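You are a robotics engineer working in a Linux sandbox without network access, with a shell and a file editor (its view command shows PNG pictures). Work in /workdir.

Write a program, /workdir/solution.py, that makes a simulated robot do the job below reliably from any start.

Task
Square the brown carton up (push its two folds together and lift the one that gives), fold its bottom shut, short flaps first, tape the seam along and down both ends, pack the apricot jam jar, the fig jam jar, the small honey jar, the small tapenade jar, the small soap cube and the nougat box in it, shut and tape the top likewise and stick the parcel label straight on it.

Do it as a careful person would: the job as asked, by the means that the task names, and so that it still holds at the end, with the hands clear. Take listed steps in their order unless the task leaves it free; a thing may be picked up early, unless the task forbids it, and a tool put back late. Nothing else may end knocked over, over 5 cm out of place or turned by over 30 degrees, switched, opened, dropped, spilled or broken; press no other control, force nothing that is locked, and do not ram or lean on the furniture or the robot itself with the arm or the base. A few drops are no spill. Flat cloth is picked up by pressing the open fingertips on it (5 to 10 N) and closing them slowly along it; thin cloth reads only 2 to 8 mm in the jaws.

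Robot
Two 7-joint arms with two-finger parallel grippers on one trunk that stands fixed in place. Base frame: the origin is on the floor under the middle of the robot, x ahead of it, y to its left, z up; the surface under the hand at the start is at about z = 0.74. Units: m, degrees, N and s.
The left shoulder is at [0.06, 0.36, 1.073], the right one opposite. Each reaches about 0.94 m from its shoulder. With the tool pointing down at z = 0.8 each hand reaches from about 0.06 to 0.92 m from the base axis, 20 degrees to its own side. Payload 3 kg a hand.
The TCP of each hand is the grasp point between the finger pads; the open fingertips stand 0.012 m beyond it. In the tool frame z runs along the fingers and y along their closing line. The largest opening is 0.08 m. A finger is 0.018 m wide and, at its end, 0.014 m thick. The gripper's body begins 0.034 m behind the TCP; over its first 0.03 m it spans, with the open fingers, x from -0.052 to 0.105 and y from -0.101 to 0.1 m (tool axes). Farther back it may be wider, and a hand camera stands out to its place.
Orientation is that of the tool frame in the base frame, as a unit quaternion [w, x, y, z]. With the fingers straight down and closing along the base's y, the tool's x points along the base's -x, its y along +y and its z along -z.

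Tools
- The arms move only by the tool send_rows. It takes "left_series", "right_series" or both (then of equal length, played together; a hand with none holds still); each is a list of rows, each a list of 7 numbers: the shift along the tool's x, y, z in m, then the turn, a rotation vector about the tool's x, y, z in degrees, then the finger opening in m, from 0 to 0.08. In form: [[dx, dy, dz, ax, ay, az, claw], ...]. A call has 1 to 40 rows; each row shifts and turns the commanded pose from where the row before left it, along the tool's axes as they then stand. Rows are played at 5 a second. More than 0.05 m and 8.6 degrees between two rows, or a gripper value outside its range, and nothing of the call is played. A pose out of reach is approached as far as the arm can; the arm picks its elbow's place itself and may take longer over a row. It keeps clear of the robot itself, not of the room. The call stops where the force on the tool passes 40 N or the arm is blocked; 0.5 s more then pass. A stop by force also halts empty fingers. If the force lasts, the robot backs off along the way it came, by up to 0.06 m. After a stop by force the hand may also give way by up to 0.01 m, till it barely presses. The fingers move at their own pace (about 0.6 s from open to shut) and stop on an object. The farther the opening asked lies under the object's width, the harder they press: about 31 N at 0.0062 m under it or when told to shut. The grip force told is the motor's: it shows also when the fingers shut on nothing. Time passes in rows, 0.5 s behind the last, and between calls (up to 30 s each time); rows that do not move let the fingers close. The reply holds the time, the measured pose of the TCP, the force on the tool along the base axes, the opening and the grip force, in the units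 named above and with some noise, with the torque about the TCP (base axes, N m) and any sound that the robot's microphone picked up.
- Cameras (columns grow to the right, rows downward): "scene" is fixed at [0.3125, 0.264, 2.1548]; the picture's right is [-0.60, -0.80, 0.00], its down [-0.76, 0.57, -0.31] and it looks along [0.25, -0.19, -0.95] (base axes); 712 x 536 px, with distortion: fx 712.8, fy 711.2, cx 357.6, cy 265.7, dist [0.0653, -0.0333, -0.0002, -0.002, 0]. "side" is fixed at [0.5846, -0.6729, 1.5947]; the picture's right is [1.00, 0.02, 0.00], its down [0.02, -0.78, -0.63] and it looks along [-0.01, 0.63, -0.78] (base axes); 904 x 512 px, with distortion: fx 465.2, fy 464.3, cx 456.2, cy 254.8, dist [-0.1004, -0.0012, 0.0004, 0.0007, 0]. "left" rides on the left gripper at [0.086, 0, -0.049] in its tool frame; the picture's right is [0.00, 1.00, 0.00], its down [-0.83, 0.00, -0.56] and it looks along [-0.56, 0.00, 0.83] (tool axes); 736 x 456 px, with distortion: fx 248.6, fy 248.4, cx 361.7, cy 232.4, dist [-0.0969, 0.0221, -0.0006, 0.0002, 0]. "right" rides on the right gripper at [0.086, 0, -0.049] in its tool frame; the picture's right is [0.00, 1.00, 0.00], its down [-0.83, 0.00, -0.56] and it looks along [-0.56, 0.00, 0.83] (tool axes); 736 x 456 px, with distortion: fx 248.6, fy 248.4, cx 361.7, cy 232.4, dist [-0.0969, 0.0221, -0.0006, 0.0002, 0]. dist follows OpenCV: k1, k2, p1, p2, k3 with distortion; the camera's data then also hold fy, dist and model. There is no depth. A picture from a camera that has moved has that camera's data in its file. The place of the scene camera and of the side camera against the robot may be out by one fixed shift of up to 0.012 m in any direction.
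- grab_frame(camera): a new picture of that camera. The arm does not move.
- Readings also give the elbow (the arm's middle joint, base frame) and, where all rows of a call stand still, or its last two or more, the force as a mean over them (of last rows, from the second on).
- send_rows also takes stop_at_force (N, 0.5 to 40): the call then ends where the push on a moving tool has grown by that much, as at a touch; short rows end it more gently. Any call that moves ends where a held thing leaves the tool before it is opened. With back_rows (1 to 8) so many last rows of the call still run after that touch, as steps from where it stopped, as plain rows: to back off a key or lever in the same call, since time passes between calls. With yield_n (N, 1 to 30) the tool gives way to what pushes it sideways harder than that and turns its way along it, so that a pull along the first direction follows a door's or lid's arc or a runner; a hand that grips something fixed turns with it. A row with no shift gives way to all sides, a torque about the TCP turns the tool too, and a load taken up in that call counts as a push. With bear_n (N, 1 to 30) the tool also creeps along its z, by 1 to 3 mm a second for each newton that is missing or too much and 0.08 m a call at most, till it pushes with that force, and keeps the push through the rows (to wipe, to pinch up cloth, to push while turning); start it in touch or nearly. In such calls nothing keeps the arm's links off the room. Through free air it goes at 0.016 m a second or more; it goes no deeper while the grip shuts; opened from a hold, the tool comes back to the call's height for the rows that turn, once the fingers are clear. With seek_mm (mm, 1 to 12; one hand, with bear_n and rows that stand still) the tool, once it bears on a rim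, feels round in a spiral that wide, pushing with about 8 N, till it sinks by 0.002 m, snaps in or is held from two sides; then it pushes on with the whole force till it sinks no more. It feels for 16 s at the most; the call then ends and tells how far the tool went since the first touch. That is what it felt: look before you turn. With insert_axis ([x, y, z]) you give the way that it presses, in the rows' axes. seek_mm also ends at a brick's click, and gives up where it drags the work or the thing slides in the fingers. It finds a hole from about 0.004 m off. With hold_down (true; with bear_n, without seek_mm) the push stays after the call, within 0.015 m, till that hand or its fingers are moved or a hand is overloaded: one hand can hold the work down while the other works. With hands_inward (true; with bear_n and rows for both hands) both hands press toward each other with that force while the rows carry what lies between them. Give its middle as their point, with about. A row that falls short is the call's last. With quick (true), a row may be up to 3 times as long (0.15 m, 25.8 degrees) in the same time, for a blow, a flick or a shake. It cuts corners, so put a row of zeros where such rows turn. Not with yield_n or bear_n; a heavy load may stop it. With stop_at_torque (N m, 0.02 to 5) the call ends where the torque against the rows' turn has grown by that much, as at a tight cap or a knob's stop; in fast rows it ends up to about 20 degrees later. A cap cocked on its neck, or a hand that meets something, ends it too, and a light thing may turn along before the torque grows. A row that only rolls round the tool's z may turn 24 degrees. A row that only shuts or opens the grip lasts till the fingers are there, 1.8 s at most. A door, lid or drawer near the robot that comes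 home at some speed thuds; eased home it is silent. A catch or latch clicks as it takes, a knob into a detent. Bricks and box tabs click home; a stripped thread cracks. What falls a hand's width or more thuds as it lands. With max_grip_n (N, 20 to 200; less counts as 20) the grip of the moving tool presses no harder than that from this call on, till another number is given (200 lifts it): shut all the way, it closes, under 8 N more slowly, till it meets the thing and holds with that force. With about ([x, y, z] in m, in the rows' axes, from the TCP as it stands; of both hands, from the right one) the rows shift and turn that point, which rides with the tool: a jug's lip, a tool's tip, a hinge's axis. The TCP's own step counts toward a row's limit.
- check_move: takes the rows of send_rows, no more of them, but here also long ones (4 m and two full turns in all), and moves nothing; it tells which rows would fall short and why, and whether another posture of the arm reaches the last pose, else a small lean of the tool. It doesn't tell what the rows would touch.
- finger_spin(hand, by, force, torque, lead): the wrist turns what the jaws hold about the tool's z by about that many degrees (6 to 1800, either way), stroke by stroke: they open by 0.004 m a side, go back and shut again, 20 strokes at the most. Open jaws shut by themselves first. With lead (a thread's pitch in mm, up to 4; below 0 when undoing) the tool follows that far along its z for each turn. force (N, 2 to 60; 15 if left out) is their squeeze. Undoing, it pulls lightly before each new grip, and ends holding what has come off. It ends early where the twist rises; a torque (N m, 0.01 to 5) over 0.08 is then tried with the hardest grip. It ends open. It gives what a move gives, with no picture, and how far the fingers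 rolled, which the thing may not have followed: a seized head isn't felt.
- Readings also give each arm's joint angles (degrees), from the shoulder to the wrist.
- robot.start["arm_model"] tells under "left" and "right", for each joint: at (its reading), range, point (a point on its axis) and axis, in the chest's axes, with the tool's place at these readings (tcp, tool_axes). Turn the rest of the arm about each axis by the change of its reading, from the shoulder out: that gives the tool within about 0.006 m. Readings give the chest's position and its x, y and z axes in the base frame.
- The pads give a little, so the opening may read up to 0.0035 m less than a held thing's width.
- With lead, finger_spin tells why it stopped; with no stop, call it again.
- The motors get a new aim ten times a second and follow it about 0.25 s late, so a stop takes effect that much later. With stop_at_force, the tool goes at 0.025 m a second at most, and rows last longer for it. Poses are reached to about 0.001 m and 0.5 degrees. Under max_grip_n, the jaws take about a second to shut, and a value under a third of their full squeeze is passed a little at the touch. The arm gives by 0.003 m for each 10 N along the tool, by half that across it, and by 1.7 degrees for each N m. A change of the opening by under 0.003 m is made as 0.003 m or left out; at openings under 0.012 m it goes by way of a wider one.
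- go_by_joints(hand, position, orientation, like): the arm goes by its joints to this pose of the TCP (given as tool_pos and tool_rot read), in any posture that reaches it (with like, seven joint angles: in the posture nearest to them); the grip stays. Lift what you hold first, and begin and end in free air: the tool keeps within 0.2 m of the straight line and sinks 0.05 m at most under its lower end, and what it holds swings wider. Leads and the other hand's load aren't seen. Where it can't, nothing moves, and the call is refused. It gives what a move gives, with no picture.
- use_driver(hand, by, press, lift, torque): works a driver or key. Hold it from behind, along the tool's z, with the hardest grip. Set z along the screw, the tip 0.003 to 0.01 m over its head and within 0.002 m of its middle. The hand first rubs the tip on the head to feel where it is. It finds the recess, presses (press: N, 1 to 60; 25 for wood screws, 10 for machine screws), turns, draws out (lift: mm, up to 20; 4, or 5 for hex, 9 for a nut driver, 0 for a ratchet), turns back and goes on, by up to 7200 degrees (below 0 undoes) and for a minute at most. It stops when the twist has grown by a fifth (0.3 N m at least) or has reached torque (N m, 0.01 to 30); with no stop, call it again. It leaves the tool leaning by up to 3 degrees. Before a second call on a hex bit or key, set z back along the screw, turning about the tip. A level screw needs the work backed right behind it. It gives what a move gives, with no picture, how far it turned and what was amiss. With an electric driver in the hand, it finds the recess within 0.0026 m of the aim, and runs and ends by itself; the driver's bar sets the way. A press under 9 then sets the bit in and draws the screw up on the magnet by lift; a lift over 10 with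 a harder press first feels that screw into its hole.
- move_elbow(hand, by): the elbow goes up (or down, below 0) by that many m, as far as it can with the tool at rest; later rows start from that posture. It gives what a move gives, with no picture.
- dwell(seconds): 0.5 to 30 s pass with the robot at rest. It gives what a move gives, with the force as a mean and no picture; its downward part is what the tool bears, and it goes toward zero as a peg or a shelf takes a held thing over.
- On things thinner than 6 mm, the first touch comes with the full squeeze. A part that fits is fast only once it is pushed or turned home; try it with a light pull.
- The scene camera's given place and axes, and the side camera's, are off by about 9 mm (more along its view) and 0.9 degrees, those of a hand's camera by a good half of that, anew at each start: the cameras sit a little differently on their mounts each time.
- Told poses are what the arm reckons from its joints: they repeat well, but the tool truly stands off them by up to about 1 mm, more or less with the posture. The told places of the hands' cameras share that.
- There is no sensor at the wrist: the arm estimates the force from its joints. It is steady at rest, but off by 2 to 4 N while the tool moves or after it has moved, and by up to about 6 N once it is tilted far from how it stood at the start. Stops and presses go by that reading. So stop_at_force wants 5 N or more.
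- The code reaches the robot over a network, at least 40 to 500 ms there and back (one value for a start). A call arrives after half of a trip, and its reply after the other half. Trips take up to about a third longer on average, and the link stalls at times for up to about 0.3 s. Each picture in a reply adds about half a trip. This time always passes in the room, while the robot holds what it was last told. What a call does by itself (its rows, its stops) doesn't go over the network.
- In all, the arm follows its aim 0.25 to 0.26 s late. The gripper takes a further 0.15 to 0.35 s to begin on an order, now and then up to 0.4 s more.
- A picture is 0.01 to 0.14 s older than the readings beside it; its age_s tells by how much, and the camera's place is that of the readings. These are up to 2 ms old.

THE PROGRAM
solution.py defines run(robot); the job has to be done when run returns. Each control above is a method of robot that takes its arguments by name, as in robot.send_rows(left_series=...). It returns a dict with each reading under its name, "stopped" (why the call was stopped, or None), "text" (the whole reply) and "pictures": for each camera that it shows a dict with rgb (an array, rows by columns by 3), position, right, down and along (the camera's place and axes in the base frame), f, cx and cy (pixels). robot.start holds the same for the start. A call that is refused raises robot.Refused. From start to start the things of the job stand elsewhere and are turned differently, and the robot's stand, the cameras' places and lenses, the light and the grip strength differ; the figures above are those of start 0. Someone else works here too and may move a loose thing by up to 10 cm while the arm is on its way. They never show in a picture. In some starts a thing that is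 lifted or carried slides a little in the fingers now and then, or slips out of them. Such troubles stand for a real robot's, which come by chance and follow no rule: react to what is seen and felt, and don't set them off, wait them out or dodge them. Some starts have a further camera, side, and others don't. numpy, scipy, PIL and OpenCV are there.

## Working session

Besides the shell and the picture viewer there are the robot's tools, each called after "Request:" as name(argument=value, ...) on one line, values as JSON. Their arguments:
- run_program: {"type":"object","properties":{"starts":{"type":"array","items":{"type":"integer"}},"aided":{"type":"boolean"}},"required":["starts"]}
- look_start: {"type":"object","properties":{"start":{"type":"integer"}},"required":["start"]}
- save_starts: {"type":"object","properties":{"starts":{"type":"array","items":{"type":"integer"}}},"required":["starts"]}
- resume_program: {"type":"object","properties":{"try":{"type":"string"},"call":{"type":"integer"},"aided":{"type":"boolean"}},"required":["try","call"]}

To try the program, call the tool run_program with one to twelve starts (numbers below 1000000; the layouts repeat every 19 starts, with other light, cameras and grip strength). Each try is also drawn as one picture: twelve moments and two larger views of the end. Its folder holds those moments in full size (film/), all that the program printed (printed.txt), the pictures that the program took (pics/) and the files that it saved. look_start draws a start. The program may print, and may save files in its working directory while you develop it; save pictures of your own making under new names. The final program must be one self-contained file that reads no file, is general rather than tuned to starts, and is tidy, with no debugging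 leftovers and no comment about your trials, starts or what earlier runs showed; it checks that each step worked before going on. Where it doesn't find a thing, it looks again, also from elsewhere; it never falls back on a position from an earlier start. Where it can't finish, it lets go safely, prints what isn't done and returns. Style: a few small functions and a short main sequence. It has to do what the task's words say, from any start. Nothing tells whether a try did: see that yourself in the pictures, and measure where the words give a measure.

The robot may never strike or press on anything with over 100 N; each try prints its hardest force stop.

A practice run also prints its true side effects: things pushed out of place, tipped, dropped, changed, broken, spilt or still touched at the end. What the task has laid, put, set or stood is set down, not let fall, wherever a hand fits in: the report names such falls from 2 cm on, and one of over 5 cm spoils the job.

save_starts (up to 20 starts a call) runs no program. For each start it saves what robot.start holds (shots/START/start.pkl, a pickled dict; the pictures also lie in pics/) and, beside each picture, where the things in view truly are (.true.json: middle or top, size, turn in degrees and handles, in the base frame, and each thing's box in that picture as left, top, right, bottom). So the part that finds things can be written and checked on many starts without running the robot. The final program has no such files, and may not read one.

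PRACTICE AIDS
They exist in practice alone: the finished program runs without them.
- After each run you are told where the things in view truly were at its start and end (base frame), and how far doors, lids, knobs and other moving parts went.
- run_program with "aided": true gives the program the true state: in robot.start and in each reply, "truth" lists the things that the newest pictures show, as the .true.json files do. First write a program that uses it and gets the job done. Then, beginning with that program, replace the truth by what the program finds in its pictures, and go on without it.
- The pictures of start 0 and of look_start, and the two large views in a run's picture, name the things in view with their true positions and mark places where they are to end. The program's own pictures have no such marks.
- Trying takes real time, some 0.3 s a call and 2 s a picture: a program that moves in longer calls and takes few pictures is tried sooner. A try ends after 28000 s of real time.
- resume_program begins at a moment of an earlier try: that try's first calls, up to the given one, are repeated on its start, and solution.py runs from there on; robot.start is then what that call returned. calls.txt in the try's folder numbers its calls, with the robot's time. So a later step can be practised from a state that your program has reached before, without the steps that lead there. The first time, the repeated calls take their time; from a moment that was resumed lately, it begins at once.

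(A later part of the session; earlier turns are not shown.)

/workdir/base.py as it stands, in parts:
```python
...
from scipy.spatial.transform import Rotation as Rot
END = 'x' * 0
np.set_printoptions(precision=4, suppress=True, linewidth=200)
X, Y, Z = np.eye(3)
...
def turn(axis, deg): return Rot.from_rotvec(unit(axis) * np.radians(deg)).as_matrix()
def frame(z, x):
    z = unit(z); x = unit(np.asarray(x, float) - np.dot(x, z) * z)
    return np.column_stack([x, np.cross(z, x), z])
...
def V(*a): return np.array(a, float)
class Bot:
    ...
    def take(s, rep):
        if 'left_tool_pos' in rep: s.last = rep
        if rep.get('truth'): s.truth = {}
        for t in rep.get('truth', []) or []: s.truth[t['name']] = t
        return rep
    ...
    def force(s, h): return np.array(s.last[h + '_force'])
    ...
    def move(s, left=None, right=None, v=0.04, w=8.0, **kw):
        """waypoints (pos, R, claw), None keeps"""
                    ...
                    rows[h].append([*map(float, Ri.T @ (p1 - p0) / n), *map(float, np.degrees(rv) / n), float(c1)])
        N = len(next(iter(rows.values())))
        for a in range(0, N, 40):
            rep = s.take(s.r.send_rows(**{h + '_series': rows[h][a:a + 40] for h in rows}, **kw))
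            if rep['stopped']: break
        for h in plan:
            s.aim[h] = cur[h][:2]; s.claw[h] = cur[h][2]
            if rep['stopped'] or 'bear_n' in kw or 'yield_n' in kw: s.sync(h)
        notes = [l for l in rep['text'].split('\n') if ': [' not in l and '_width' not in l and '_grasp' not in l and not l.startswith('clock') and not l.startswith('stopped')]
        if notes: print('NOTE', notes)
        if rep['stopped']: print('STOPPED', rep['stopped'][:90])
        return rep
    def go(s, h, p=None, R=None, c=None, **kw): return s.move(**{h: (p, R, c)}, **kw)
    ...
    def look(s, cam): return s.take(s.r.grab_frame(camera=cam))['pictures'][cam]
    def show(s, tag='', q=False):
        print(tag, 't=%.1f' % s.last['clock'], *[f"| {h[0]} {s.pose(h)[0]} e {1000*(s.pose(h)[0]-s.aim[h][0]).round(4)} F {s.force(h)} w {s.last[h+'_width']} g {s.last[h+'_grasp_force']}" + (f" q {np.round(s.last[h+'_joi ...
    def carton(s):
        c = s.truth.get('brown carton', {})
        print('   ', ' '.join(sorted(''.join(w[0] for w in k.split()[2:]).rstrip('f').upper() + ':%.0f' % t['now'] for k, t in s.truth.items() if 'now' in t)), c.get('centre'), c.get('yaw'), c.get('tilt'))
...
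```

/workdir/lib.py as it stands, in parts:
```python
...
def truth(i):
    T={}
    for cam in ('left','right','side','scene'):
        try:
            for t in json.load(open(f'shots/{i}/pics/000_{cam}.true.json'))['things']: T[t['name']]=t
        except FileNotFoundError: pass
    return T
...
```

Request:
run_program(starts=[13], aided=true)

```text
start 13: the program ran to its end; ended at 112 s after 66 calls; force stops 1, the hardest at 42 N; side effects: none; picture: runs/006_start13/film.png
truly, at the start (base frame, m): brown carton middle [0.579, 0.154, 0.741], turned -90.0 degrees; apricot jam jar middle [0.694, 0.478, 0.774], turned -47.0 degrees; brown carton inside top [0.537, 0.154, 0.813], turned -90.0 degrees; fig jam jar middle [0.75, 0.419, 0.774], turned -47.0 degrees; small honey jar middle [0.756, 0.537, 0.774], turned -47.0 degrees; small tapenade jar middle [0.812, 0.477, 0.774], turned -47.0 degrees; small soap cube middle [0.632, 0.42, 0.767], turned -47.0 degrees; nougat box middle [0.688, 0.36, 0.765], turned -47.0 degrees; parcel label middle [0.64, -0.364, 0.815], turned -76.0 degrees; brown carton back top flap middle [0.663, 0.015, 0.75], turned to 0.0 degrees (shut 90.0, open 0.0); brown carton back wall middle [0.58, 0.014, 0.75], turned to 178.0 degrees (shut 90.0, open 0.0); goods tray middle [0.722, 0.449, 0.748], turned -47.0 degrees; green tape gun middle [0.619, -0.202, 0.769], turned -2.0 degrees; brown carton back bottom flap middle [0.497, 0.013, 0.75], turned to 0.0 degrees (shut 90.0, open 0.0); brown carton front top flap middle [0.662, 0.155, 0.741], turned to 0.0 degrees (shut 90.0, open 0.0); brown carton left bottom flap middle [0.499, 0.183, 0.747], turned to 0.0 degrees (shut 90.0, open 0.0)
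truly, at the end (base frame, m): brown carton middle [0.581, 0.089, 0.756], turned -89.0 degrees; apricot jam jar middle [0.694, 0.478, 0.774], turned -47.0 degrees; brown carton inside top [0.538, 0.099, 0.827], turned -89.0 degrees; fig jam jar middle [0.75, 0.419, 0.774], turned -47.0 degrees; small honey jar middle [0.756, 0.537, 0.774], turned -47.0 degrees; small tapenade jar middle [0.812, 0.477, 0.774], turned -47.0 degrees; small soap cube middle [0.632, 0.42, 0.767], turned -47.0 degrees; nougat box middle [0.688, 0.36, 0.765], turned -47.0 degrees; parcel label middle [0.64, -0.364, 0.815], turned -76.0 degrees; brown carton back wall middle [0.583, -0.048, 0.785], turned to 178.0 degrees (shut 90.0, open 0.0); brown carton back bottom flap middle [0.5, -0.049, 0.784], turned to 0.1 degrees (shut 90.0, open 0.0); brown carton back top flap middle [0.665, -0.047, 0.786], turned to 0.2 degrees (shut 90.0, open 0.0); brown carton front bottom flap middle [0.499, 0.088, 0.756], turned to 0.4 degrees (shut 90.0, open 0.0); brown carton left wall middle [0.581, 0.12, 0.758], turned to 2.0 degrees (shut 90.0, open 0.0); brown carton front top flap middle [0.664, 0.09, 0.758], turned to -0.1 degrees (shut 90.0, open 0.0); brown carton left bottom flap middle [0.502, 0.119, 0.757], turned to -0.0 degrees (shut 90.0, open 0.0)
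truly, parts that move: brown carton back top flap turns from 90 (shut) to 0 (open) degrees: 0 at the start, 0 to 0.2 on the way, 0.2 at the end; brown carton back wall turns from 90 (shut) to 0 (open) degrees: 178 at the start, 178 to 178 on the way, 178 at the end; brown carton back bottom flap turns from 90 (shut) to 0 (open) degrees: 0 at the start, 0 to 0.1 on the way, 0.1 at the end; brown carton front top flap turns from 90 (shut) to 0 (open) degrees: 0 at the start, -0.1 to 0 on the way, -0.1 at the end; brown carton left bottom flap turns from 90 (shut) to 0 (open) degrees: 0 at the start, 0 to 0 on the way, -0 at the end; brown carton left wall turns from 90 (shut) to 0 (open) degrees: 2 at the start, 2 to 2.1 on the way, 2 at the end; brown carton left top flap turns from 90 (shut) to 0 (open) degrees: 0 at the start, 0 to 0.1 on the way, 0.1 at the end; brown carton front bottom flap turns from 90 (shut) to 0 (open) degrees: 0.4 at the start, 0.4 to 0.4 on the way, 0.4 at the end
1, 0.089, 0.756] -89.0 8
NOTE ['stops so far: 1, the hardest at 42 N']
NOTE ['stops so far: 1, the hardest at 42 N']
NOTE ['stops so far: 1, the hardest at 42 N']
NOTE ['stops so far: 1, the hardest at 42 N']
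110 t=59.6 | l [0.5793 0.3974 0.9728] e [ 0.3 -1.8 -0.7] F [ 0.2  0.1 -1.4] w 0.06 g 0.1 | r [0.5781 0.049  0.8863] e [-0.9  1.1  2.1] F [-0.2  2.2 -0.3] w 0.0603 g 0.1
    BB:0 BT:0 BW:178 FB:0 FT:-0 LB:-0 LW:2 [0.581, 0.089, 0.756] -89.0 8
NOTE ['stops so far: 1, the hardest at 42 N']
NOTE ['stops so far: 1, the hardest at 42 N']
NOTE ['stops so far: 1, the hardest at 42 N']
NOTE ['stops so far: 1, the hardest at 42 N']
130 t=62.9 | l [0.5791 0.3975 0.9728] e [ 0.1 -1.7 -0.7] F [-0.1 -0.3 -1.2] w 0.06 g 0.0 | r [0.578 0.091 0.865] e [-1.   0.7  2.5] F [-0.2 -0.8 -0.4] w 0.0603 g 0.1
    BB:0 BW:178 FB:0 FT:-0 LB:-0 LT:0 LW:2 [0.581, 0.089, 0.756] -89.0 8
NOTE ['stops so far: 1, the hardest at 42 N']
NOTE ['stops so far: 1, the hardest at 42 N']
NOTE ['stops so far: 1, the hardest at 42 N']
NOTE ['stops so far: 1, the hardest at 42 N']
150 t=66.1 | l [0.5791 0.3975 0.9728] e [ 0.1 -1.7 -0.7] F [-0.1 -0.8 -1. ] w 0.06 g 0.0 | r [0.578  0.1236 0.8302] e [-1.   1.6  3.2] F [ 0.1 -0.5 -0.5] w 0.0603 g 0.0
    BB:0 BW:178 FB:0 FT:-0 LB:-0 LT:0 LW:2 [0.581, 0.089, 0.756] -89.0 8
NOTE ['stops so far: 1, the hardest at 42 N']
NOTE ['stops so far: 1, the hardest at 42 N']
NOTE ['stops so far: 1, the hardest at 42 N']
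NOTE ['stops so far: 1, the hardest at 42 N']
170 t=69.4 | l [0.5792 0.3975 0.9728] e [ 0.2 -1.7 -0.7] F [-0.1 -0.5 -0.5] w 0.06 g 0.0 | r [0.5783 0.1412 0.7864] e [-0.7  2.1  3.6] F [-0.2  0.  -0.3] w 0.0603 g 0.1
    BB:0 BW:178 FB:0 FT:-0 LB:-0 LT:0 LW:2 [0.581, 0.089, 0.756] -89.0 8
NOTE ['stops so far: 1, the hardest at 42 N']
back t=77.4 | l [0.5792 0.3976 0.9727] e [ 0.2 -1.6 -0.8] F [ 0.1  0.1 -0.5] w 0.06 g 0.0 | r [ 0.5779 -0.0288  0.8986] e [-1.1  0.5  0.7] F [-0.6  1.4  0.2] w 0.0603 g 0.1
    BB:0 BT:0 BW:178 FB:0 FT:-0 LB:-0 LW:2 [0.581, 0.089, 0.756] -89.0 8
NOTE ['stops so far: 1, the hardest at 42 N']
again t=78.8 | l [0.5792 0.3976 0.9728] e [ 0.2 -1.6 -0.7] F [ 0.   0.  -0.6] w 0.06 g 0.1 | r [0.5775 0.0007 0.8947] e [-1.5  0.7  1.7] F [-0.6  0.5 -0.3] w 0.0603 g 0.1
    BB:0 BT:0 BW:178 FB:0 FT:-0 LB:-0 LW:2 [0.581, 0.089, 0.756] -89.0 8
NOTE ['stops so far: 1, the hardest at 42 N']
    BB:0 BT:0 BW:178 FB:0 FT:-0 LB:-0 LW:2 [0.581, 0.089, 0.756] -89.0 8
    BB:0 BT:0 BW:178 FB:0 FT:-0 LB:-0 LW:2 [0.581, 0.089, 0.756] -89.0 8
```

```bash
cd /workdir; R=runs/006_start13; grep -v NOTE $R/printed.txt | head -18 | cut -c1-200; python3 - <<'E'
s=open('base.py').read()
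s=s.replace("END = 'x' * 0\n","import builtins\ndef print(*a, **k):\n    with open('log.txt', 'a') as f: builtins.print(*a, file=f)\n")
s=s.replace("and not l.startswith('stopped')","and not l.startswith('stop')")
open('base.py','w').write(s)
E
```

```text
 t=4.7 | l [0.5794 0.2741 0.754 ] e [ 0.4 -0.9  0.5] F [-0.8  0.2  0. ] w 0.06 g 0.0 | r [ 0.579  -0.07    0.7611] e [ 0.   0.5 -0.4] F [-0.1  0.6  1.8] w 0.06 g 0.1
 t=6.2 | l [0.5792 0.262  0.754 ] e [0.2 2.  0.5] F [ 0.1  6.7 -0.5] w 0.06 g 0.8 | r [ 0.5795 -0.0583  0.7616] e [ 0.5 -2.8 -0.1] F [-0.6 -5.4  0.9] w 0.0606 g 2.3
6 t=7.3 | l [0.5793 0.2625 0.754 ] e [0.3 2.5 0.5] F [ 0.   7.5 -0.8] w 0.06 g 0.2 | r [ 0.5802 -0.0571  0.769 ] e [ 1.2 -3.2 -0.7] F [-1.4 -6.   0.6] w 0.0606 g 3.4
    BB:0 BT:0 BW:178 FT:0 LB:0 LT:0 LW:2 [0.579, 0.154, 0.744] -89.0 1
12 t=8.3 | l [0.5795 0.2632 0.7541] e [0.5 3.2 0.6] F [-0.9  9.5 -0.3] w 0.06 g 0.1 | r [ 0.58   -0.0557  0.7837] e [ 1.  -3.9 -0.4] F [-0.7 -8.7  0.1] w 0.0609 g 3.4
    BB:0 BT:0 BW:178 FT:0 LB:0 LT:0 LW:2 [0.579, 0.155, 0.748] -90.0 4
20 t=9.5 | l [0.5798 0.2642 0.7541] e [0.8 4.2 0.6] F [-0.2 12.  -0.2] w 0.06 g 0.2 | r [ 0.5802 -0.0522  0.8027] e [ 1.2 -5.6 -0.2] F [ -0.3 -12.    0.1] w 0.0612 g 5.9
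    BB:0 BT:0 BW:178 FT:0 LB:0 LT:0 LW:2 [0.58, 0.157, 0.754] -90.0 7
30 t=10.9 | l [0.5799 0.2673 0.7541] e [0.9 7.3 0.6] F [-0.3 16.8 -0.1] w 0.06 g 0.3 | r [ 0.5816 -0.0453  0.8255] e [ 2.6 -8.8  0.5] F [ -0.2 -17.7   2.8] w 0.0618 g 8.8
    BB:0 BT:0 BW:178 FT:0 LB:0 LT:0 LW:2 [0.58, 0.161, 0.76] -89.0 11
45 t=13.0 | l [0.5801 0.2732 0.7538] e [ 1.1 13.2  0.3] F [ 0.8 28.1  0.3] w 0.06 g 0.0 | r [ 0.5836 -0.0297  0.8564] e [  4.6 -15.1   2.4] F [ -0.8 -31.5   8.6] w 0.0633 g 15.1
    BB:0 BT:0 BW:178 FT:0 LB:0 LT:0 LW:2 [0.581, 0.169, 0.77] -89.0 17
shift t=15.4 | l [0.5811 0.1953 0.7537] e [ 2.1 15.3  0.2] F [ 0.6 35.3  3. ] w 0.06 g 0.3 | r [ 0.5826 -0.108   0.8564] e [  3.6 -13.4   2.4] F [  1.9 -29.6   7.5] w 0.063 g 14.0
    BB:0 BT:0 BW:178 FT:0 LB:0 LT:0 LW:2 [0.581, 0.091, 0.77] -89.0 17
STOPPED stopped in row 3 (right hand): the force on the tool passed its limit at 42 N (the reading
55 t=16.7 | l [0.5815 0.2001 0.754 ] e [0. 0. 0.] F [0.4 1.5 0.8] w 0.06 g 0.1 | r [ 0.5845 -0.1     0.8703] e [0. 0. 0.] F [-0.2 -1.9 -0.9] w 0.0621 g 3.0
    BB:0 BT:0 BW:178 FT:0 LB:0 LT:0 LW:2 [0.582, 0.096, 0.774] -89.0 19
65 t=18.5 | l [0.5791 0.1967 0.7531] e [ 0.1 -1.7 -0.4] F [ 2.   0.2 -0.9] w 0.06 g 0.0 | r [ 0.5781 -0.0546  0.8798] e [-0.9  1.5  0.5] F [-0.7  0.2 -0.7] w 0.0603 g 0.0
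```

```bash
cd /workdir; cat > e.py <<'E'
def run(robot):
    b = Bot(robot)
    c = V(0.579,0.154,0.74); u = V(0,-1,0)
    Lf = c - 0.1*u; Rf = c + 0.24*u
    first = True
    for aL, aR, side, sq in [(0,0,'r',0.003),(0,-12,'r',0.003),(10,-12,'r',0.003),(10,0,'r',0.003),(0,0,'l',0.003),(0,-12,'r',0.006),(10,-12,'r',0.006),(10,-20,'r',0.006),(0,0,'r',0.006),(20,-12,'r',0.006)]:
        RL = turn(X, -aL) @ frame(-Z, -u); RR = turn(X, aR) @ frame(-Z, u)
        def tip(R, p):
            q = p - R @ V(-0.009, 0, 0.012)
            low = min((q + R @ V(x, 0, 0.012))[2] for x in (-0.009, 0.009))
            return q + Z*(p[2]-low)
        extra = 0.009*np.tan(np.radians(max(0,-aR)))
        pl = lambda d, z=0: tip(RL, Lf + d*u + (0.0008+z)*Z); pr = lambda d, z=0: tip(RR, Rf + (extra-d)*u + (0.0008+z)*Z)
        if first: b.move(left=(pl(-0.012, 0.1), RL, 0.06), right=(pr(-0.012, 0.1), RR, 0.06))
        b.move(left=(pl(-0.012,0.003), RL, 0.06), right=(pr(-0.012,0.003), RR, 0.06), v=0.02)
        if first: b.look('scene')
        first = False
        b.move(left=(pl(-0.005),), right=(pr(-0.005),), v=0.003)
        b.move(left=(pl(sq),), right=(pr(sq),), v=0.003)
        out = []
        for z in (0, 0.005, 0.01, 0.02, 0.03, 0.045):
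            d = 0.14 - np.sqrt(0.14**2 - z*z)
            if side == 'r': b.go('right', pr(sq+d, z), v=0.004)
            else: b.go('left', pl(sq+d*0.7, z), v=0.004)
            out.append('%.0f/%.0fN' % (180-b.truth.get('brown carton back wall', {}).get('now', 999), b.force('left')[1]))
        print(aL, aR, side, sq, out)
        b.move(left=(pl(0.001),), right=(pr(0.001),), v=0.004)
        b.move(left=(pl(-0.012,0.003),), right=(pr(-0.012,0.003),), v=0.004); b.carton()
E
cat base.py e.py > solution.py
```

```text
(no output)
```

Request:
run_program(starts=[13], aided=true)

```text
start 13: the program ran to its end; ended at 154 s after 112 calls; force stops 0; side effects: none; picture: runs/007_start13/film.png
truly, at the start (base frame, m): brown carton middle [0.579, 0.154, 0.741], turned -90.0 degrees; apricot jam jar middle [0.694, 0.478, 0.774], turned -47.0 degrees; brown carton inside top [0.537, 0.154, 0.813], turned -90.0 degrees; fig jam jar middle [0.75, 0.419, 0.774], turned -47.0 degrees; small honey jar middle [0.756, 0.537, 0.774], turned -47.0 degrees; small tapenade jar middle [0.812, 0.477, 0.774], turned -47.0 degrees; small soap cube middle [0.632, 0.42, 0.767], turned -47.0 degrees; nougat box middle [0.688, 0.36, 0.765], turned -47.0 degrees; parcel label middle [0.64, -0.364, 0.815], turned -76.0 degrees; brown carton back top flap middle [0.663, 0.015, 0.75], turned to 0.0 degrees (shut 90.0, open 0.0); brown carton back wall middle [0.58, 0.014, 0.75], turned to 178.0 degrees (shut 90.0, open 0.0); goods tray middle [0.722, 0.449, 0.748], turned -47.0 degrees; green tape gun middle [0.619, -0.202, 0.769], turned -2.0 degrees; brown carton back bottom flap middle [0.497, 0.013, 0.75], turned to 0.0 degrees (shut 90.0, open 0.0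); brown carton front top flap middle [0.662, 0.155, 0.741], turned to 0.0 degrees (shut 90.0, open 0.0); brown carton left bottom flap middle [0.499, 0.183, 0.747], turned to 0.0 degrees (shut 90.0, open 0.0)
truly, at the end (base frame, m): brown carton middle [0.579, 0.16, 0.741], turned -90.0 degrees; apricot jam jar middle [0.694, 0.478, 0.774], turned -47.0 degrees; brown carton inside top [0.536, 0.16, 0.813], turned -90.0 degrees; fig jam jar middle [0.75, 0.419, 0.774], turned -47.0 degrees; small honey jar middle [0.756, 0.537, 0.774], turned -47.0 degrees; small tapenade jar middle [0.812, 0.477, 0.774], turned -47.0 degrees; small soap cube middle [0.632, 0.42, 0.767], turned -47.0 degrees; nougat box middle [0.688, 0.36, 0.765], turned -47.0 degrees; parcel label middle [0.64, -0.364, 0.815], turned -76.0 degrees; brown carton left wall middle [0.579, 0.19, 0.747], turned to 2.0 degrees (shut 90.0, open 0.0); brown carton right wall middle [0.578, -0.01, 0.744], turned to 2.0 degrees (shut 90.0, open 0.0); green tape gun middle [0.619, -0.202, 0.769], turned -2.0 degrees; brown carton left top flap middle [0.658, 0.19, 0.747], turned to 0.0 degrees (shut 90.0, open 0.0); brown carton left bottom flap middle [0.499, 0.191, 0.747], turned to 0.0 degrees (shut 90.0, open 0.0); brown carton right top flap middle [0.657, -0.01, 0.744], turned to -0.1 degrees (shut 90.0, open 0.0); brown carton back wall middle [0.578, 0.02, 0.75], turned to 178.0 degrees (shut 90.0, open 0.0)
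truly, parts that move: brown carton back top flap turns from 90 (shut) to 0 (open) degrees: 0 at the start, 0 to 0.1 on the way, 0.1 at the end; brown carton back wall turns from 90 (shut) to 0 (open) degrees: 178 at the start, 177.8 to 178 on the way, 178 at the end; brown carton back bottom flap turns from 90 (shut) to 0 (open) degrees: 0 at the start, 0 to 0.1 on the way, 0.1 at the end; brown carton front top flap turns from 90 (shut) to 0 (open) degrees: 0 at the start, 0 to 0.1 on the way, 0.1 at the end; brown carton left bottom flap turns from 90 (shut) to 0 (open) degrees: 0 at the start, 0 to 0 on the way, 0 at the end; brown carton left wall turns from 90 (shut) to 0 (open) degrees: 2 at the start, 2 to 2.2 on the way, 2 at the end; brown carton left top flap turns from 90 (shut) to 0 (open) degrees: 0 at the start, 0 to 0 on the way, 0 at the end; brown carton front bottom flap turns from 90 (shut) to 0 (open) degrees: 0 at the start, 0 to 0.1 on the way, 0.1 at the end
```

```bash
cd /workdir; cat > L <<'E'
#!/bin/bash
R=$(ls -d runs/* | tail -1); echo $R; cat $(find $R -name log.txt) | cut -c1-${1:-200}
E
chmod +x L; ./L
```

```text
runs/007_start13
0 0 r 0.003 ['2/6N', '2/6N', '2/6N', '2/6N', '2/7N', '2/10N']
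    BB:0 BT:0 BW:178 LB:0 LT:0 LW:2 [0.578, 0.154, 0.741] -90.0 0
0 -12 r 0.003 ['2/7N', '2/7N', '2/7N', '2/7N', '2/9N', '2/10N']
    BT:0 BW:178 FT:0 LB:0 LT:0 LW:2 [0.578, 0.155, 0.741] -90.0 0
10 -12 r 0.003 ['2/5N', '2/5N', '2/5N', '2/5N', '2/6N', '2/8N']
    BB:0 BT:0 BW:178 LB:0 LT:0 LW:2 [0.579, 0.155, 0.741] -90.0 0
10 0 r 0.003 ['2/4N', '2/5N', '2/5N', '2/5N', '2/7N', '2/8N']
    BB:0 BT:0 BW:178 LB:0 LT:0 LW:2 [0.579, 0.156, 0.741] -90.0 0
0 0 l 0.003 ['2/5N', '2/4N', '2/5N', '2/4N', '2/0N', '2/0N']
    BW:178 FB:0 FT:0 LB:0 LT:0 LW:2 [0.579, 0.171, 0.741] -90.0 0
0 -12 r 0.006 ['2/9N', '2/9N', '2/9N', '2/9N', '2/9N', '2/10N']
    BW:178 FB:0 FT:0 LB:0 LT:0 LW:2 [0.579, 0.171, 0.741] -90.0 0
10 -12 r 0.006 ['2/8N', '2/8N', '2/8N', '2/8N', '2/8N', '2/9N']
    BW:178 FB:0 FT:0 LB:0 LT:0 LW:2 [0.578, 0.169, 0.741] -90.0 0
10 -20 r 0.006 ['2/8N', '2/8N', '2/8N', '2/9N', '2/11N', '2/12N']
    BB:0 BT:0 BW:178 LB:0 LT:0 LW:2 [0.578, 0.156, 0.741] -90.0 0
0 0 r 0.006 ['2/10N', '2/9N', '2/10N', '2/10N', '2/11N', '2/13N']
    BT:0 BW:178 FT:0 LB:0 LT:0 LW:2 [0.578, 0.156, 0.741] -90.0 0
20 -12 r 0.006 ['2/5N', '2/5N', '2/5N', '2/6N', '2/6N', '2/7N']
    BW:178 FB:0 FT:0 LB:0 LT:0 LW:2 [0.579, 0.16, 0.741] -90.0 0
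```

```bash
cd /workdir; cat > e.py <<'E'
def run(robot):
    b = Bot(robot)
    c = V(0.579,0.154,0.74); u = V(0,-1,0)
    Lf = c - 0.1*u; Rf = c + 0.24*u
    first = True
    for aL, aR, z in [(0,0,0),(0,-12,0),(10,-12,0),(0,0,0.015),(0,-12,0.015),(10,-12,0.015),(0,0,0.045),(0,-20,0.045),(15,-20,0.045),(0,0,-0.02),(-10,10,0),(0,-20,0.07)]:
        RL = turn(X, -aL) @ frame(-Z, -u); RR = turn(X, aR) @ frame(-Z, u)
        def tip(R, p):
            q = p - R @ V(-0.009, 0, 0.012)
            low = min((q + R @ V(x, 0, 0.012))[2] for x in (-0.009, 0.009))
            return q + Z*(p[2]-low)
        extra = 0.009*np.tan(np.radians(max(0,-aR)))
        pl = lambda d, z=0: tip(RL, Lf + d*u + (0.0008+z)*Z); pr = lambda d, z=0: tip(RR, Rf + (extra-d)*u + (0.0008+z)*Z)
        if first: b.move(left=(pl(-0.012, 0.1), RL, 0.06), right=(pr(-0.012, 0.1), RR, 0.06))
        b.move(left=(pl(-0.02,0.003), RL, 0.06), right=(pr(-0.02,0.003), RR, 0.06), v=0.02)
        if first: b.look('scene')
        first = False
        b.move(left=(pl(-0.005),), right=(pr(-0.005),), v=0.004)
        b.move(left=(pl(0.004),), right=(pr(0.004),), v=0.003)
        d = (0.34 - np.sqrt(0.34**2 - z*z))/2; zl, zr = max(0,-z), max(0,z)
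        b.move(left=(pl(0.004+d, zl),), right=(pr(0.004+d, zr),), v=0.004)
        out = []
        for sq in np.arange(0.006, 0.0175, 0.0015):
            r = b.move(left=(pl(sq+d, zl),), right=(pr(sq+d, zr),), v=0.003)
            th = 180-b.truth.get('brown carton back wall', {}).get('now', 999)
            out.append('%.1f/%.0fN' % (th, b.force('left')[1]))
            if th > 5 or b.force('left')[1] > 31: break
        print(aL, aR, z, out)
        b.move(left=(pl(0.003+d, zl),), right=(pr(0.003+d, zr),), v=0.004)
        b.move(left=(pl(0.001),), right=(pr(0.001),), v=0.004)
        b.move(left=(pl(-0.02,0.003),), right=(pr(-0.02,0.003),), v=0.004); b.carton()
E
cat base.py e.py > solution.py
```

```text
(no output)
```

Request:
run_program(starts=[13], aided=true)

```text
start 13: the program ran to its end; ended at 173 s after 134 calls; force stops 1, the hardest at 40 N; side effects: none; picture: runs/008_start13/film.png
truly, at the start (base frame, m): brown carton middle [0.579, 0.154, 0.741], turned -90.0 degrees; apricot jam jar middle [0.694, 0.478, 0.774], turned -47.0 degrees; brown carton inside top [0.537, 0.154, 0.813], turned -90.0 degrees; fig jam jar middle [0.75, 0.419, 0.774], turned -47.0 degrees; small honey jar middle [0.756, 0.537, 0.774], turned -47.0 degrees; small tapenade jar middle [0.812, 0.477, 0.774], turned -47.0 degrees; small soap cube middle [0.632, 0.42, 0.767], turned -47.0 degrees; nougat box middle [0.688, 0.36, 0.765], turned -47.0 degrees; parcel label middle [0.64, -0.364, 0.815], turned -76.0 degrees; brown carton back top flap middle [0.663, 0.015, 0.75], turned to 0.0 degrees (shut 90.0, open 0.0); brown carton back wall middle [0.58, 0.014, 0.75], turned to 178.0 degrees (shut 90.0, open 0.0); goods tray middle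 [0.722, 0.449, 0.748], turned -47.0 degrees; green tape gun middle [0.619, -0.202, 0.769], turned -2.0 degrees; brown carton back bottom flap middle [0.497, 0.013, 0.75], turned to 0.0 degrees (shut 90.0, open 0.0); brown carton front top flap middle [0.662, 0.155, 0.741], turned to 0.0 degrees (shut 90.0, open 0.0); brown carton left bottom flap middle [0.499, 0.183, 0.747], turned to 0.0 degrees (shut 90.0, open 0.0)
truly, at the end (base frame, m): brown carton middle [0.579, 0.154, 0.741], turned -90.0 degrees; apricot jam jar middle [0.694, 0.478, 0.774], turned -47.0 degrees; brown carton inside top [0.537, 0.154, 0.813], turned -90.0 degrees; fig jam jar middle [0.75, 0.419, 0.774], turned -47.0 degrees; small honey jar middle [0.756, 0.537, 0.774], turned -47.0 degrees; small tapenade jar middle [0.812, 0.477, 0.774], turned -47.0 degrees; small soap cube middle [0.632, 0.42, 0.767], turned -47.0 degrees; nougat box middle [0.688, 0.36, 0.765], turned -47.0 degrees; parcel label middle [0.64, -0.364, 0.815], turned -76.0 degrees; brown carton right wall middle [0.579, -0.016, 0.745], turned to 2.8 degrees (shut 90.0, open 0.0); brown carton left wall middle [0.579, 0.184, 0.748], turned to 2.8 degrees (shut 90.0, open 0.0); green tape gun middle [0.62, -0.203, 0.769], turned -2.0 degrees; brown carton right top flap middle [0.659, -0.016, 0.745], turned to 0.0 degrees (shut 90.0, open 0.0); brown carton right bottom flap middle [0.5, -0.016, 0.745], turned to -0.0 degrees (shut 90.0, open 0.0); brown carton left bottom flap middle [0.5, 0.184, 0.748], turned to 0.0 degrees (shut 90.0, open 0.0); brown carton left top flap middle [0.659, 0.184, 0.748], turned to 0.0 degrees (shut 90.0, open 0.0)
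truly, parts that move: brown carton back top flap turns from 90 (shut) to 0 (open) degrees: 0 at the start, 0 to 0 on the way, 0 at the end; brown carton back wall turns from 90 (shut) to 0 (open) degrees: 178 at the start, 154.7 to 178 on the way, 177.2 at the end; brown carton back bottom flap turns from 90 (shut) to 0 (open) degrees: 0 at the start, 0 to 0 on the way, 0 at the end; brown carton front top flap turns from 90 (shut) to 0 (open) degrees: 0 at the start, 0 to 0.2 on the way, 0.2 at the end; brown carton left bottom flap turns from 90 (shut) to 0 (open) degrees: 0 at the start, 0 to 0 on the way, 0 at the end; brown carton left wall turns from 90 (shut) to 0 (open) degrees: 2 at the start, 2 to 25.3 on the way, 2.8 at the end; brown carton left top flap turns from 90 (shut) to 0 (open) degrees: 0 at the start, 0 to 0 on the way, 0 at the end; brown carton front bottom flap turns from 90 (shut) to 0 (open) degrees: 0.1 at the start, 0.1 to 0.1 on the way, 0.1 at the end
```

```bash
cd /workdir; ./L
```

```text
runs/008_start13
0 0 0 ['2.0/12N', '2.0/15N', '2.0/19N', '2.0/21N', '2.0/24N', '2.0/26N', '2.0/31N', '2.0/34N']
    BB:0 BT:0 BW:178 LB:0 LT:0 LW:2 [0.579, 0.154, 0.741] -90.0 0
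0 -12 0 ['2.0/13N', '2.0/17N', '2.0/20N', '2.0/24N', '2.0/26N', '2.0/29N', '2.0/32N']
    BB:0 BW:178 FT:0 LB:0 LT:0 LW:2 [0.578, 0.154, 0.741] -90.0 0
10 -12 0 ['2.0/13N', '2.0/16N', '2.0/20N', '2.0/24N', '2.0/26N', '2.0/29N', '2.0/32N']
    BB:0 BT:0 BW:178 LB:0 LT:0 LW:2 [0.578, 0.154, 0.741] -90.0 0
0 0 0.015 ['2.1/14N', '6.7/18N']
    BT:0 BW:178 FT:0 LB:0 LT:0 LW:2 [0.579, 0.154, 0.741] -90.0 0
0 -12 0.015 ['2.0/15N', '2.0/18N', '7.4/19N']
    BB:0 BT:0 BW:178 LB:0 LT:0 LW:2 [0.579, 0.154, 0.741] -90.0 0
10 -12 0.015 ['2.0/15N', '2.0/17N', '2.0/20N', '7.2/25N']
    BB:0 BT:0 BW:178 LB:0 LT:0 LW:2 [0.579, 0.154, 0.741] -90.0 0
STOPPED stopped in row 1 (right hand): the force on the tool passed its limit at 40 N (the reading
0 0 0.045 ['2.1/15N', '2.1/20N', '2.1/22N', '2.1/24N', '2.1/27N', '13.2/4N']
    BB:0 BT:0 BW:178 LB:0 LT:0 LW:2 [0.579, 0.154, 0.741] -90.0 0
0 -20 0.045 ['20.8/12N']
    BB:0 BT:0 BW:178 LB:0 LT:0 LW:2 [0.579, 0.154, 0.741] -90.0 0
15 -20 0.045 ['21.1/9N']
    BB:0 BT:0 BW:177 LB:0 LT:0 LW:3 [0.579, 0.154, 0.741] -90.0 0
0 0 -0.02 ['7.8/14N']
    BB:0 BT:0 BW:178 LB:0 LT:0 LW:2 [0.579, 0.154, 0.741] -90.0 0
-10 10 0 ['2.4/14N', '2.5/17N', '2.3/19N', '2.5/24N', '2.2/26N', '2.2/29N', '2.0/33N']
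    BW:177 FB:0 FT:0 LB:0 LT:0 LW:3 [0.579, 0.154, 0.741] -90.0 0
0 -20 0.07 ['25.3/8N']
    BB:0 BT:0 BW:177 LB:0 LT:0 LW:3 [0.579, 0.154, 0.741] -90.0 0
```

```bash
cd /workdir; cat > e.py <<'E'
def run(robot):
    b = Bot(robot)
    c = V(0.579,0.154,0.74); u = V(0,-1,0)
    Lf = c - 0.1*u; H = c + 0.1*u
    RL = frame(-Z, -u)
    def pl(d): return (Lf + (d-0.009)*u + 0.0132*Z, RL, 0.06)
    def pr(th, beta=20, sq=0., press=0.):
        t = np.radians(th); R = turn(X, -beta) @ frame(-Z, u)
        C = H + (0.14*np.cos(t) + 0.003*np.sin(t) - sq)*u + (0.0062 + 0.14*np.sin(t) - press)*Z
        return (C - R @ V(-0.009, 0, 0.0015), R, 0.06)
    up = lambda w, z: (w[0]+z*Z, *w[1:])
    b.move(left=up(pl(-0.012),0.1), right=up(pr(2,20,-0.015),0.1))
    b.move(left=pl(-0.012), right=pr(2,20,-0.015), v=0.02); b.look('scene')
    b.move(left=pl(0.005), right=pr(2,20,0.005), v=0.004); b.show()
    for th in (10,18,25,35,45):
        b.move(right=pr(th,20,0.005), v=0.008); b.show(th); b.carton()
    sh = 0.08*u; H += sh; Lf += sh
    b.move(left=pl(0.004), right=pr(45,25,0.004), v=0.01); b.show('shift'); b.carton()
    for th in (55,65,75,85):
        t = np.radians(th); back = max(0, 0.043 - 0.055/np.tan(t))
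        b.move(left=pl(0.003-back), right=pr(th, 25+(th-45)/40*15, 0.003, (th-50)/35*0.009), v=0.008); b.show(th); b.carton()
    b.look('side')
    b.go('left', b.aim['left'][0] - 0.03*u + 0.02*Z, v=0.01); b.go('left', b.aim['left'][0] - 0.15*u + 0.2*Z); b.show(); b.carton()
    for top in (130, 150, 165):
        for th in range(90, top+1, 5):
            b.move(right=pr(th, 40, 0.002, 0.009 - 0.006*max(0,(th-100)/50)), v=0.012)
            if th%20==10 or th==top: b.show(th); b.carton()
        b.look('side')
        b.move(right=[pr(th, 40, -0.003, -0.002) for th in list(range(top-5, 60, -5))], v=0.012); b.show('back'); b.carton()
        b.move(right=[pr(th, 40, 0.002, (th-50)/35*0.009) for th in (75,80,85)], v=0.012); b.show('again'); b.carton()
    b.go('right', b.aim['right'][0]+0.03*u+0.05*Z, v=0.005); b.look('scene'); b.carton()
    b.take(robot.dwell(seconds=30)); b.carton()
E
cat base.py e.py > solution.py
```

```text
(no output)
```

Request:
run_program(starts=[13], aided=true)

```text
start 13: the program ran to its end; ended at 122 s after 67 calls; force stops 0; side effects: none; picture: runs/009_start13/film.png
truly, at the start (base frame, m): brown carton middle [0.579, 0.154, 0.741], turned -90.0 degrees; apricot jam jar middle [0.694, 0.478, 0.774], turned -47.0 degrees; brown carton inside top [0.537, 0.154, 0.813], turned -90.0 degrees; fig jam jar middle [0.75, 0.419, 0.774], turned -47.0 degrees; small honey jar middle [0.756, 0.537, 0.774], turned -47.0 degrees; small tapenade jar middle [0.812, 0.477, 0.774], turned -47.0 degrees; small soap cube middle [0.632, 0.42, 0.767], turned -47.0 degrees; nougat box middle [0.688, 0.36, 0.765], turned -47.0 degrees; parcel label middle [0.64, -0.364, 0.815], turned -76.0 degrees; brown carton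 back top flap middle [0.663, 0.015, 0.75], turned to 0.0 degrees (shut 90.0, open 0.0); brown carton back wall middle [0.58, 0.014, 0.75], turned to 178.0 degrees (shut 90.0, open 0.0); goods tray middle [0.722, 0.449, 0.748], turned -47.0 degrees; green tape gun middle [0.619, -0.202, 0.769], turned -2.0 degrees; brown carton back bottom flap middle [0.497, 0.013, 0.75], turned to 0.0 degrees (shut 90.0, open 0.0); brown carton front top flap middle [0.662, 0.155, 0.741], turned to 0.0 degrees (shut 90.0, open 0.0); brown carton left bottom flap middle [0.499, 0.183, 0.747], turned to 0.0 degrees (shut 90.0, open 0.0)
truly, at the end (base frame, m): brown carton middle [0.576, 0.158, 0.741], turned -87.0 degrees; apricot jam jar middle [0.694, 0.478, 0.774], turned -47.0 degrees; brown carton inside top [0.533, 0.156, 0.813], turned -87.0 degrees; fig jam jar middle [0.75, 0.419, 0.774], turned -47.0 degrees; small honey jar middle [0.756, 0.537, 0.774], turned -47.0 degrees; small tapenade jar middle [0.812, 0.477, 0.774], turned -47.0 degrees; small soap cube middle [0.632, 0.42, 0.767], turned -47.0 degrees; nougat box middle [0.688, 0.36, 0.765], turned -47.0 degrees; parcel label middle [0.64, -0.364, 0.815], turned -76.0 degrees; brown carton back wall middle [0.582, 0.022, 0.777], turned to 166.8 degrees (shut 90.0, open 0.0); brown carton right wall middle [0.583, -0.011, 0.758], turned to 13.2 degrees (shut 90.0, open 0.0); brown carton back bottom flap middle [0.499, 0.018, 0.777], turned to -0.0 degrees (shut 90.0, open 0.0); brown carton right bottom flap middle [0.504, -0.014, 0.757], turned to -0.0 degrees (shut 90.0, open 0.0); brown carton back top flap middle [0.665, 0.026, 0.777], turned to -0.0 degrees (shut 90.0, open 0.0); brown carton right top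 flap middle [0.663, -0.007, 0.757], turned to -0.0 degrees (shut 90.0, open 0.0); green tape gun middle [0.619, -0.202, 0.769], turned -2.0 degrees
truly, parts that move: brown carton back top flap turns from 90 (shut) to 0 (open) degrees: 0 at the start, 0 to 0 on the way, -0 at the end; brown carton back wall turns from 90 (shut) to 0 (open) degrees: 178 at the start, 94.7 to 178 on the way, 166.8 at the end; brown carton back bottom flap turns from 90 (shut) to 0 (open) degrees: 0 at the start, 0 to 0 on the way, -0 at the end; brown carton front top flap turns from 90 (shut) to 0 (open) degrees: 0 at the start, 0 to 0.2 on the way, 0.2 at the end; brown carton left bottom flap turns from 90 (shut) to 0 (open) degrees: 0 at the start, 0 to 0 on the way, 0 at the end; brown carton left wall turns from 90 (shut) to 0 (open) degrees: 2 at the start, 2 to 85.3 on the way, 13.2 at the end; brown carton left top flap turns from 90 (shut) to 0 (open) degrees: 0 at the start, 0 to 0 on the way, 0 at the end; brown carton front bottom flap turns from 90 (shut) to 0 (open) degrees: 0 at the start, 0 to 0.1 on the way, 0.1 at the end
```

```bash
cd /workdir; ./L | sed -e 's/ w [0-9.]* g [0-9.]*//g' -e 's/[BFLR][BT]:-\?0 //g' | paste -sd' ' | sed 's/ \([a-z0-9]* t=\)/\n\1/g'
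```

```text
runs/009_start13
 t=6.7 | l [0.5797 0.2622 0.7534] e [0.7 4.2 0.2] F [ 0.3  9.9 -0.7] | r [ 0.579  -0.0939  0.7547] e [ 0.  -4.9 -0.9] F [-2.5 -7.4  3. ]
10 t=7.9 | l [0.5795 0.2629 0.7534] e [0.5 4.9 0.2] F [ 0.2 11.4 -0.7] | r [ 0.579  -0.092   0.7733] e [ 0.  -4.7 -1.7] F [ 0.1 -9.3 -1.2]     BW:178 LW:2 [0.579, 0.155, 0.747] -90.0 3
18 t=9.1 | l [0.5796 0.2634 0.7534] e [0.6 5.4 0.2] F [ 0.3 12.5 -0.6] | r [ 0.5797 -0.0891  0.7921] e [ 0.7 -6.1 -1.9] F [ -1.9 -10.6  -0.7]     BW:178 LW:2 [0.579, 0.156, 0.753] -89.0 6
25 t=10.3 | l [0.5799 0.265  0.7532] e [0.9 7.  0. ] F [ 0.8 15.1 -1. ] | r [ 0.5799 -0.0851  0.8086] e [ 0.9 -8.  -1.3] F [ -2.1 -13.8   1.9]     BW:178 LW:2 [0.58, 0.158, 0.757] -89.0 9
35 t=11.7 | l [0.5798 0.2687 0.7531] e [ 0.8 10.7 -0.1] F [ 1.2 21.4 -0.8] | r [ 0.5812 -0.0767  0.8305] e [  2.2 -11.4  -0.5] F [ -2.3 -23.    5.4]     BW:178 LW:2 [0.58, 0.163, 0.764] -89.0 13
45 t=13.2 | l [0.5794 0.2622 0.7528] e [ 0.4  4.2 -0.4] F [ 1.9 10.2 -1.1] | r [ 0.5795 -0.0525  0.8508] e [ 0.5 -2.4  1.1] F [-1.9 -6.5  3.9]     BW:134 LW:46 [0.579, 0.153, 0.741] -89.0 0
shift t=15.6 | l [0.58   0.1821 0.7533] e [1.  3.1 0.1] F [ 0.7  8.8 -0.7] | r [ 0.5787 -0.1325  0.8511] e [-0.3 -1.9  0.7] F [ 0.9 -4.   3.1]     BW:134 LW:46 [0.579, 0.072, 0.742] -90.0 0
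55 t=16.8 | l [0.5803 0.1864 0.7549] e [1.3 1.9 1.7] F [1.5 4.9 3.2] | r [ 0.5791 -0.1149  0.8652] e [ 0.1 -2.  -0. ] F [-0.2 -5.2 -2.6]     BW:126 LW:54 [0.58, 0.073, 0.742] -90.0 0
65 t=18.0 | l [0.5809 0.1982 0.7567] e [1.9 0.8 3.5] F [-0.2  2.1  5.4] | r [ 0.5792 -0.0943  0.8774] e [ 0.2 -2.6  2.1] F [-0.1 -5.8  4.9]     BW:116 LW:64 [0.58, 0.074, 0.741] -90.0 0
75 t=19.2 | l [0.5808 0.2096 0.757 ] e [1.8 1.3 3.8] F [0.1 5.2 6.7] | r [ 0.5794 -0.071   0.8866] e [ 0.4 -2.5  5.1] F [-4.5 -6.9 11. ]     BW:106 LW:74 [0.58, 0.074, 0.741] -90.0 0
85 t=20.6 | l [0.5807 0.221  0.7571] e [1.7 2.8 3.9] F [1.7 7.2 5.3] | r [ 0.5792 -0.0452  0.8918] e [ 0.2 -1.1  8.2] F [-4.8 -5.1 17.2]     BW:96 LW:84 [0.58, 0.074, 0.741] -90.0 0
 t=24.2 | l [0.5781 0.3981 0.9742] e [-0.9 -0.1  1. ] F [-0.6  0.  -2.5] | r [ 0.5789 -0.0437  0.8836] e [-0.1  0.4 -0. ] F [-0.4  2.6 -0.7]     BW:148 RW:32 [0.578, 0.141, 0.741] -89.0 0
90 t=25.0 | l [0.5789 0.3973 0.9739] e [-0.1 -0.9  0.7] F [-0.6  0.2 -1.2] | r [ 0.5785 -0.0328  0.8836] e [-0.5  0.1 -0.5] F [ 2.   2.2 -0.7]     BW:148 RW:32 [0.578, 0.141, 0.741] -89.0 0
110 t=29.1 | l [0.5788 0.3975 0.9739] e [-0.2 -0.7  0.7] F [-1.   0.3 -1.1] | r [0.5788 0.0155 0.8768] e [-0.2  0.4 -0.1] F [-0.6  3.4 -0.3]     BW:148 LW:32 RW:32 [0.578, 0.141, 0.741] -89.0 0
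130 t=33.0 | l [0.5787 0.3973 0.974 ] e [-0.3 -0.9  0.8] F [-0.1  0.4 -0.4] | r [0.5785 0.0585 0.8555] e [-0.5  0.7  0.5] F [ 0.7  2.3 -1.1]     BW:148 LW:32 RW:32 [0.578, 0.141, 0.741] -89.0 0
back t=39.0 | l [0.5788 0.3976 0.9738] e [-0.2 -0.6  0.6] F [-0.1  0.7 -1. ] | r [ 0.5791 -0.0967  0.882 ] e [ 0.1  0.1 -0. ] F [ 1.1  3.5 -0.4]     BW:148 RW:32 [0.578, 0.141, 0.741] -89.0 0
again t=40.8 | l [0.5788 0.3975 0.9739] e [-0.2 -0.7  0.7] F [-0.3  0.8 -1. ] | r [ 0.5795 -0.0449  0.884 ] e [0.5 0.2 0.4] F [-0.4  2.4  0.1]     BW:148 RW:32 [0.578, 0.141, 0.741] -89.0 0
90 t=41.8 | l [0.5788 0.3975 0.9739] e [-0.2 -0.7  0.7] F [-0.3  0.8 -0.9] | r [ 0.579  -0.0323  0.8849] e [0.  0.6 0.8] F [-1.7  2.2 -0.4]     BW:148 RW:32 [0.578, 0.141, 0.741] -89.0 0
110 t=45.8 | l [0.5788 0.3975 0.9739] e [-0.2 -0.7  0.7] F [-0.3  0.9 -1. ] | r [0.5786 0.0152 0.8769] e [-0.4  0.1  0. ] F [-0.8  2.6 -1.2]     BW:148 LW:32 RW:32 [0.578, 0.141, 0.741] -89.0 0
130 t=49.7 | l [0.5788 0.3974 0.9739] e [-0.2 -0.8  0.7] F [-0.2 -0.1 -1.4] | r [0.5791 0.0581 0.8558] e [0.1 0.3 0.8] F [0.  3.1 0.3]     BW:148 LW:32 RW:32 [0.578, 0.141, 0.741] -89.0 0
150 t=53.1 | l [0.5788 0.3975 0.9739] e [-0.2 -0.7  0.7] F [ 0.4  0.2 -1.5] | r [0.5789 0.09   0.8203] e [-0.1  0.2  0.2] F [0.2 3.5 0.3]     BW:155 LW:25 RW:25 [0.577, 0.148, 0.741] -89.0 0
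back t=60.7 | l [0.5788 0.3976 0.9738] e [-0.2 -0.6  0.6] F [ 0.2  0.1 -1. ] | r [ 0.5791 -0.0971  0.8826] e [ 0.1 -0.3  0.6] F [ 0.7  3.1 -0.3]     BW:155 RW:25 [0.577, 0.148, 0.741] -89.0 0
again t=62.5 | l [0.5787 0.3975 0.9739] e [-0.3 -0.7  0.7] F [ 0.   0.1 -0.9] | r [ 0.5789 -0.0448  0.8844] e [-0.1  0.3  0.8] F [ 0.8  2.2 -0.3]     BW:155 RW:25 [0.577, 0.148, 0.741] -89.0 0
90 t=63.5 | l [0.5788 0.3975 0.9739] e [-0.2 -0.7  0.7] F [-0.1  0.1 -0.9] | r [ 0.5784 -0.0323  0.8845] e [-0.6  0.6  0.4] F [-0.4  2.6 -0.7]     BW:155 RW:25 [0.577, 0.148, 0.741] -89.0 0
110 t=67.5 | l [0.5788 0.3975 0.9739] e [-0.2 -0.7  0.7] F [ 0.  -0.1 -0.9] | r [0.5788 0.015  0.8775] e [-0.2 -0.1  0.6] F [-1.   2.7 -0.7]     BW:155 LW:25 RW:25 [0.577, 0.148, 0.741] -89.0 0
130 t=71.4 | l [0.5788 0.3974 0.9739] e [-0.2 -0.8  0.7] F [ 0.2 -0.4 -1. ] | r [0.5792 0.0574 0.8556] e [ 0.2 -0.4  0.6] F [-0.8  3.3  0. ]     BW:155 LW:25 RW:25 [0.577, 0.148, 0.741] -89.0 0
150 t=74.7 | l [0.5788 0.3974 0.9739] e [-0.2 -0.8  0.7] F [-0.5  0.5 -1.4] | r [0.5793 0.0898 0.8209] e [ 0.3 -0.   0.8] F [-1.9  3.3 -1.1]     BW:155 LW:25 RW:25 [0.577, 0.148, 0.741] -89.0 0
165 t=77.3 | l [0.5789 0.3974 0.9739] e [-0.1 -0.8  0.7] F [-0.2  0.  -1.4] | r [0.5782 0.1041 0.7886] e [-0.8 -0.4  0.4] F [0.  2.4 0.4]     BW:169 LW:11 RW:11 [0.576, 0.158, 0.741] -87.0 0
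back t=86.2 | l [0.5787 0.3975 0.9739] e [-0.3 -0.7  0.7] F [-0.6  0.  -1. ] | r [ 0.5791 -0.0971  0.8832] e [ 0.1 -0.3  1.2] F [ 0.   1.4 -0.4]     BW:167 [0.576, 0.158, 0.741] -87.0 0
again t=88.0 | l [0.5787 0.3976 0.9739] e [-0.3 -0.6  0.7] F [-0.5 -0.1 -1. ] | r [ 0.5789 -0.0454  0.8839] e [-0.1 -0.3  0.3] F [ 0.8  1.7 -1.1]     BW:167 [0.576, 0.158, 0.741] -87.0 0     BW:167 LW:13 [0.576, 0.158, 0.741] -87.0 0     BW:167 LW:13 [0.576, 0.158, 0.741] -87.0 0
```

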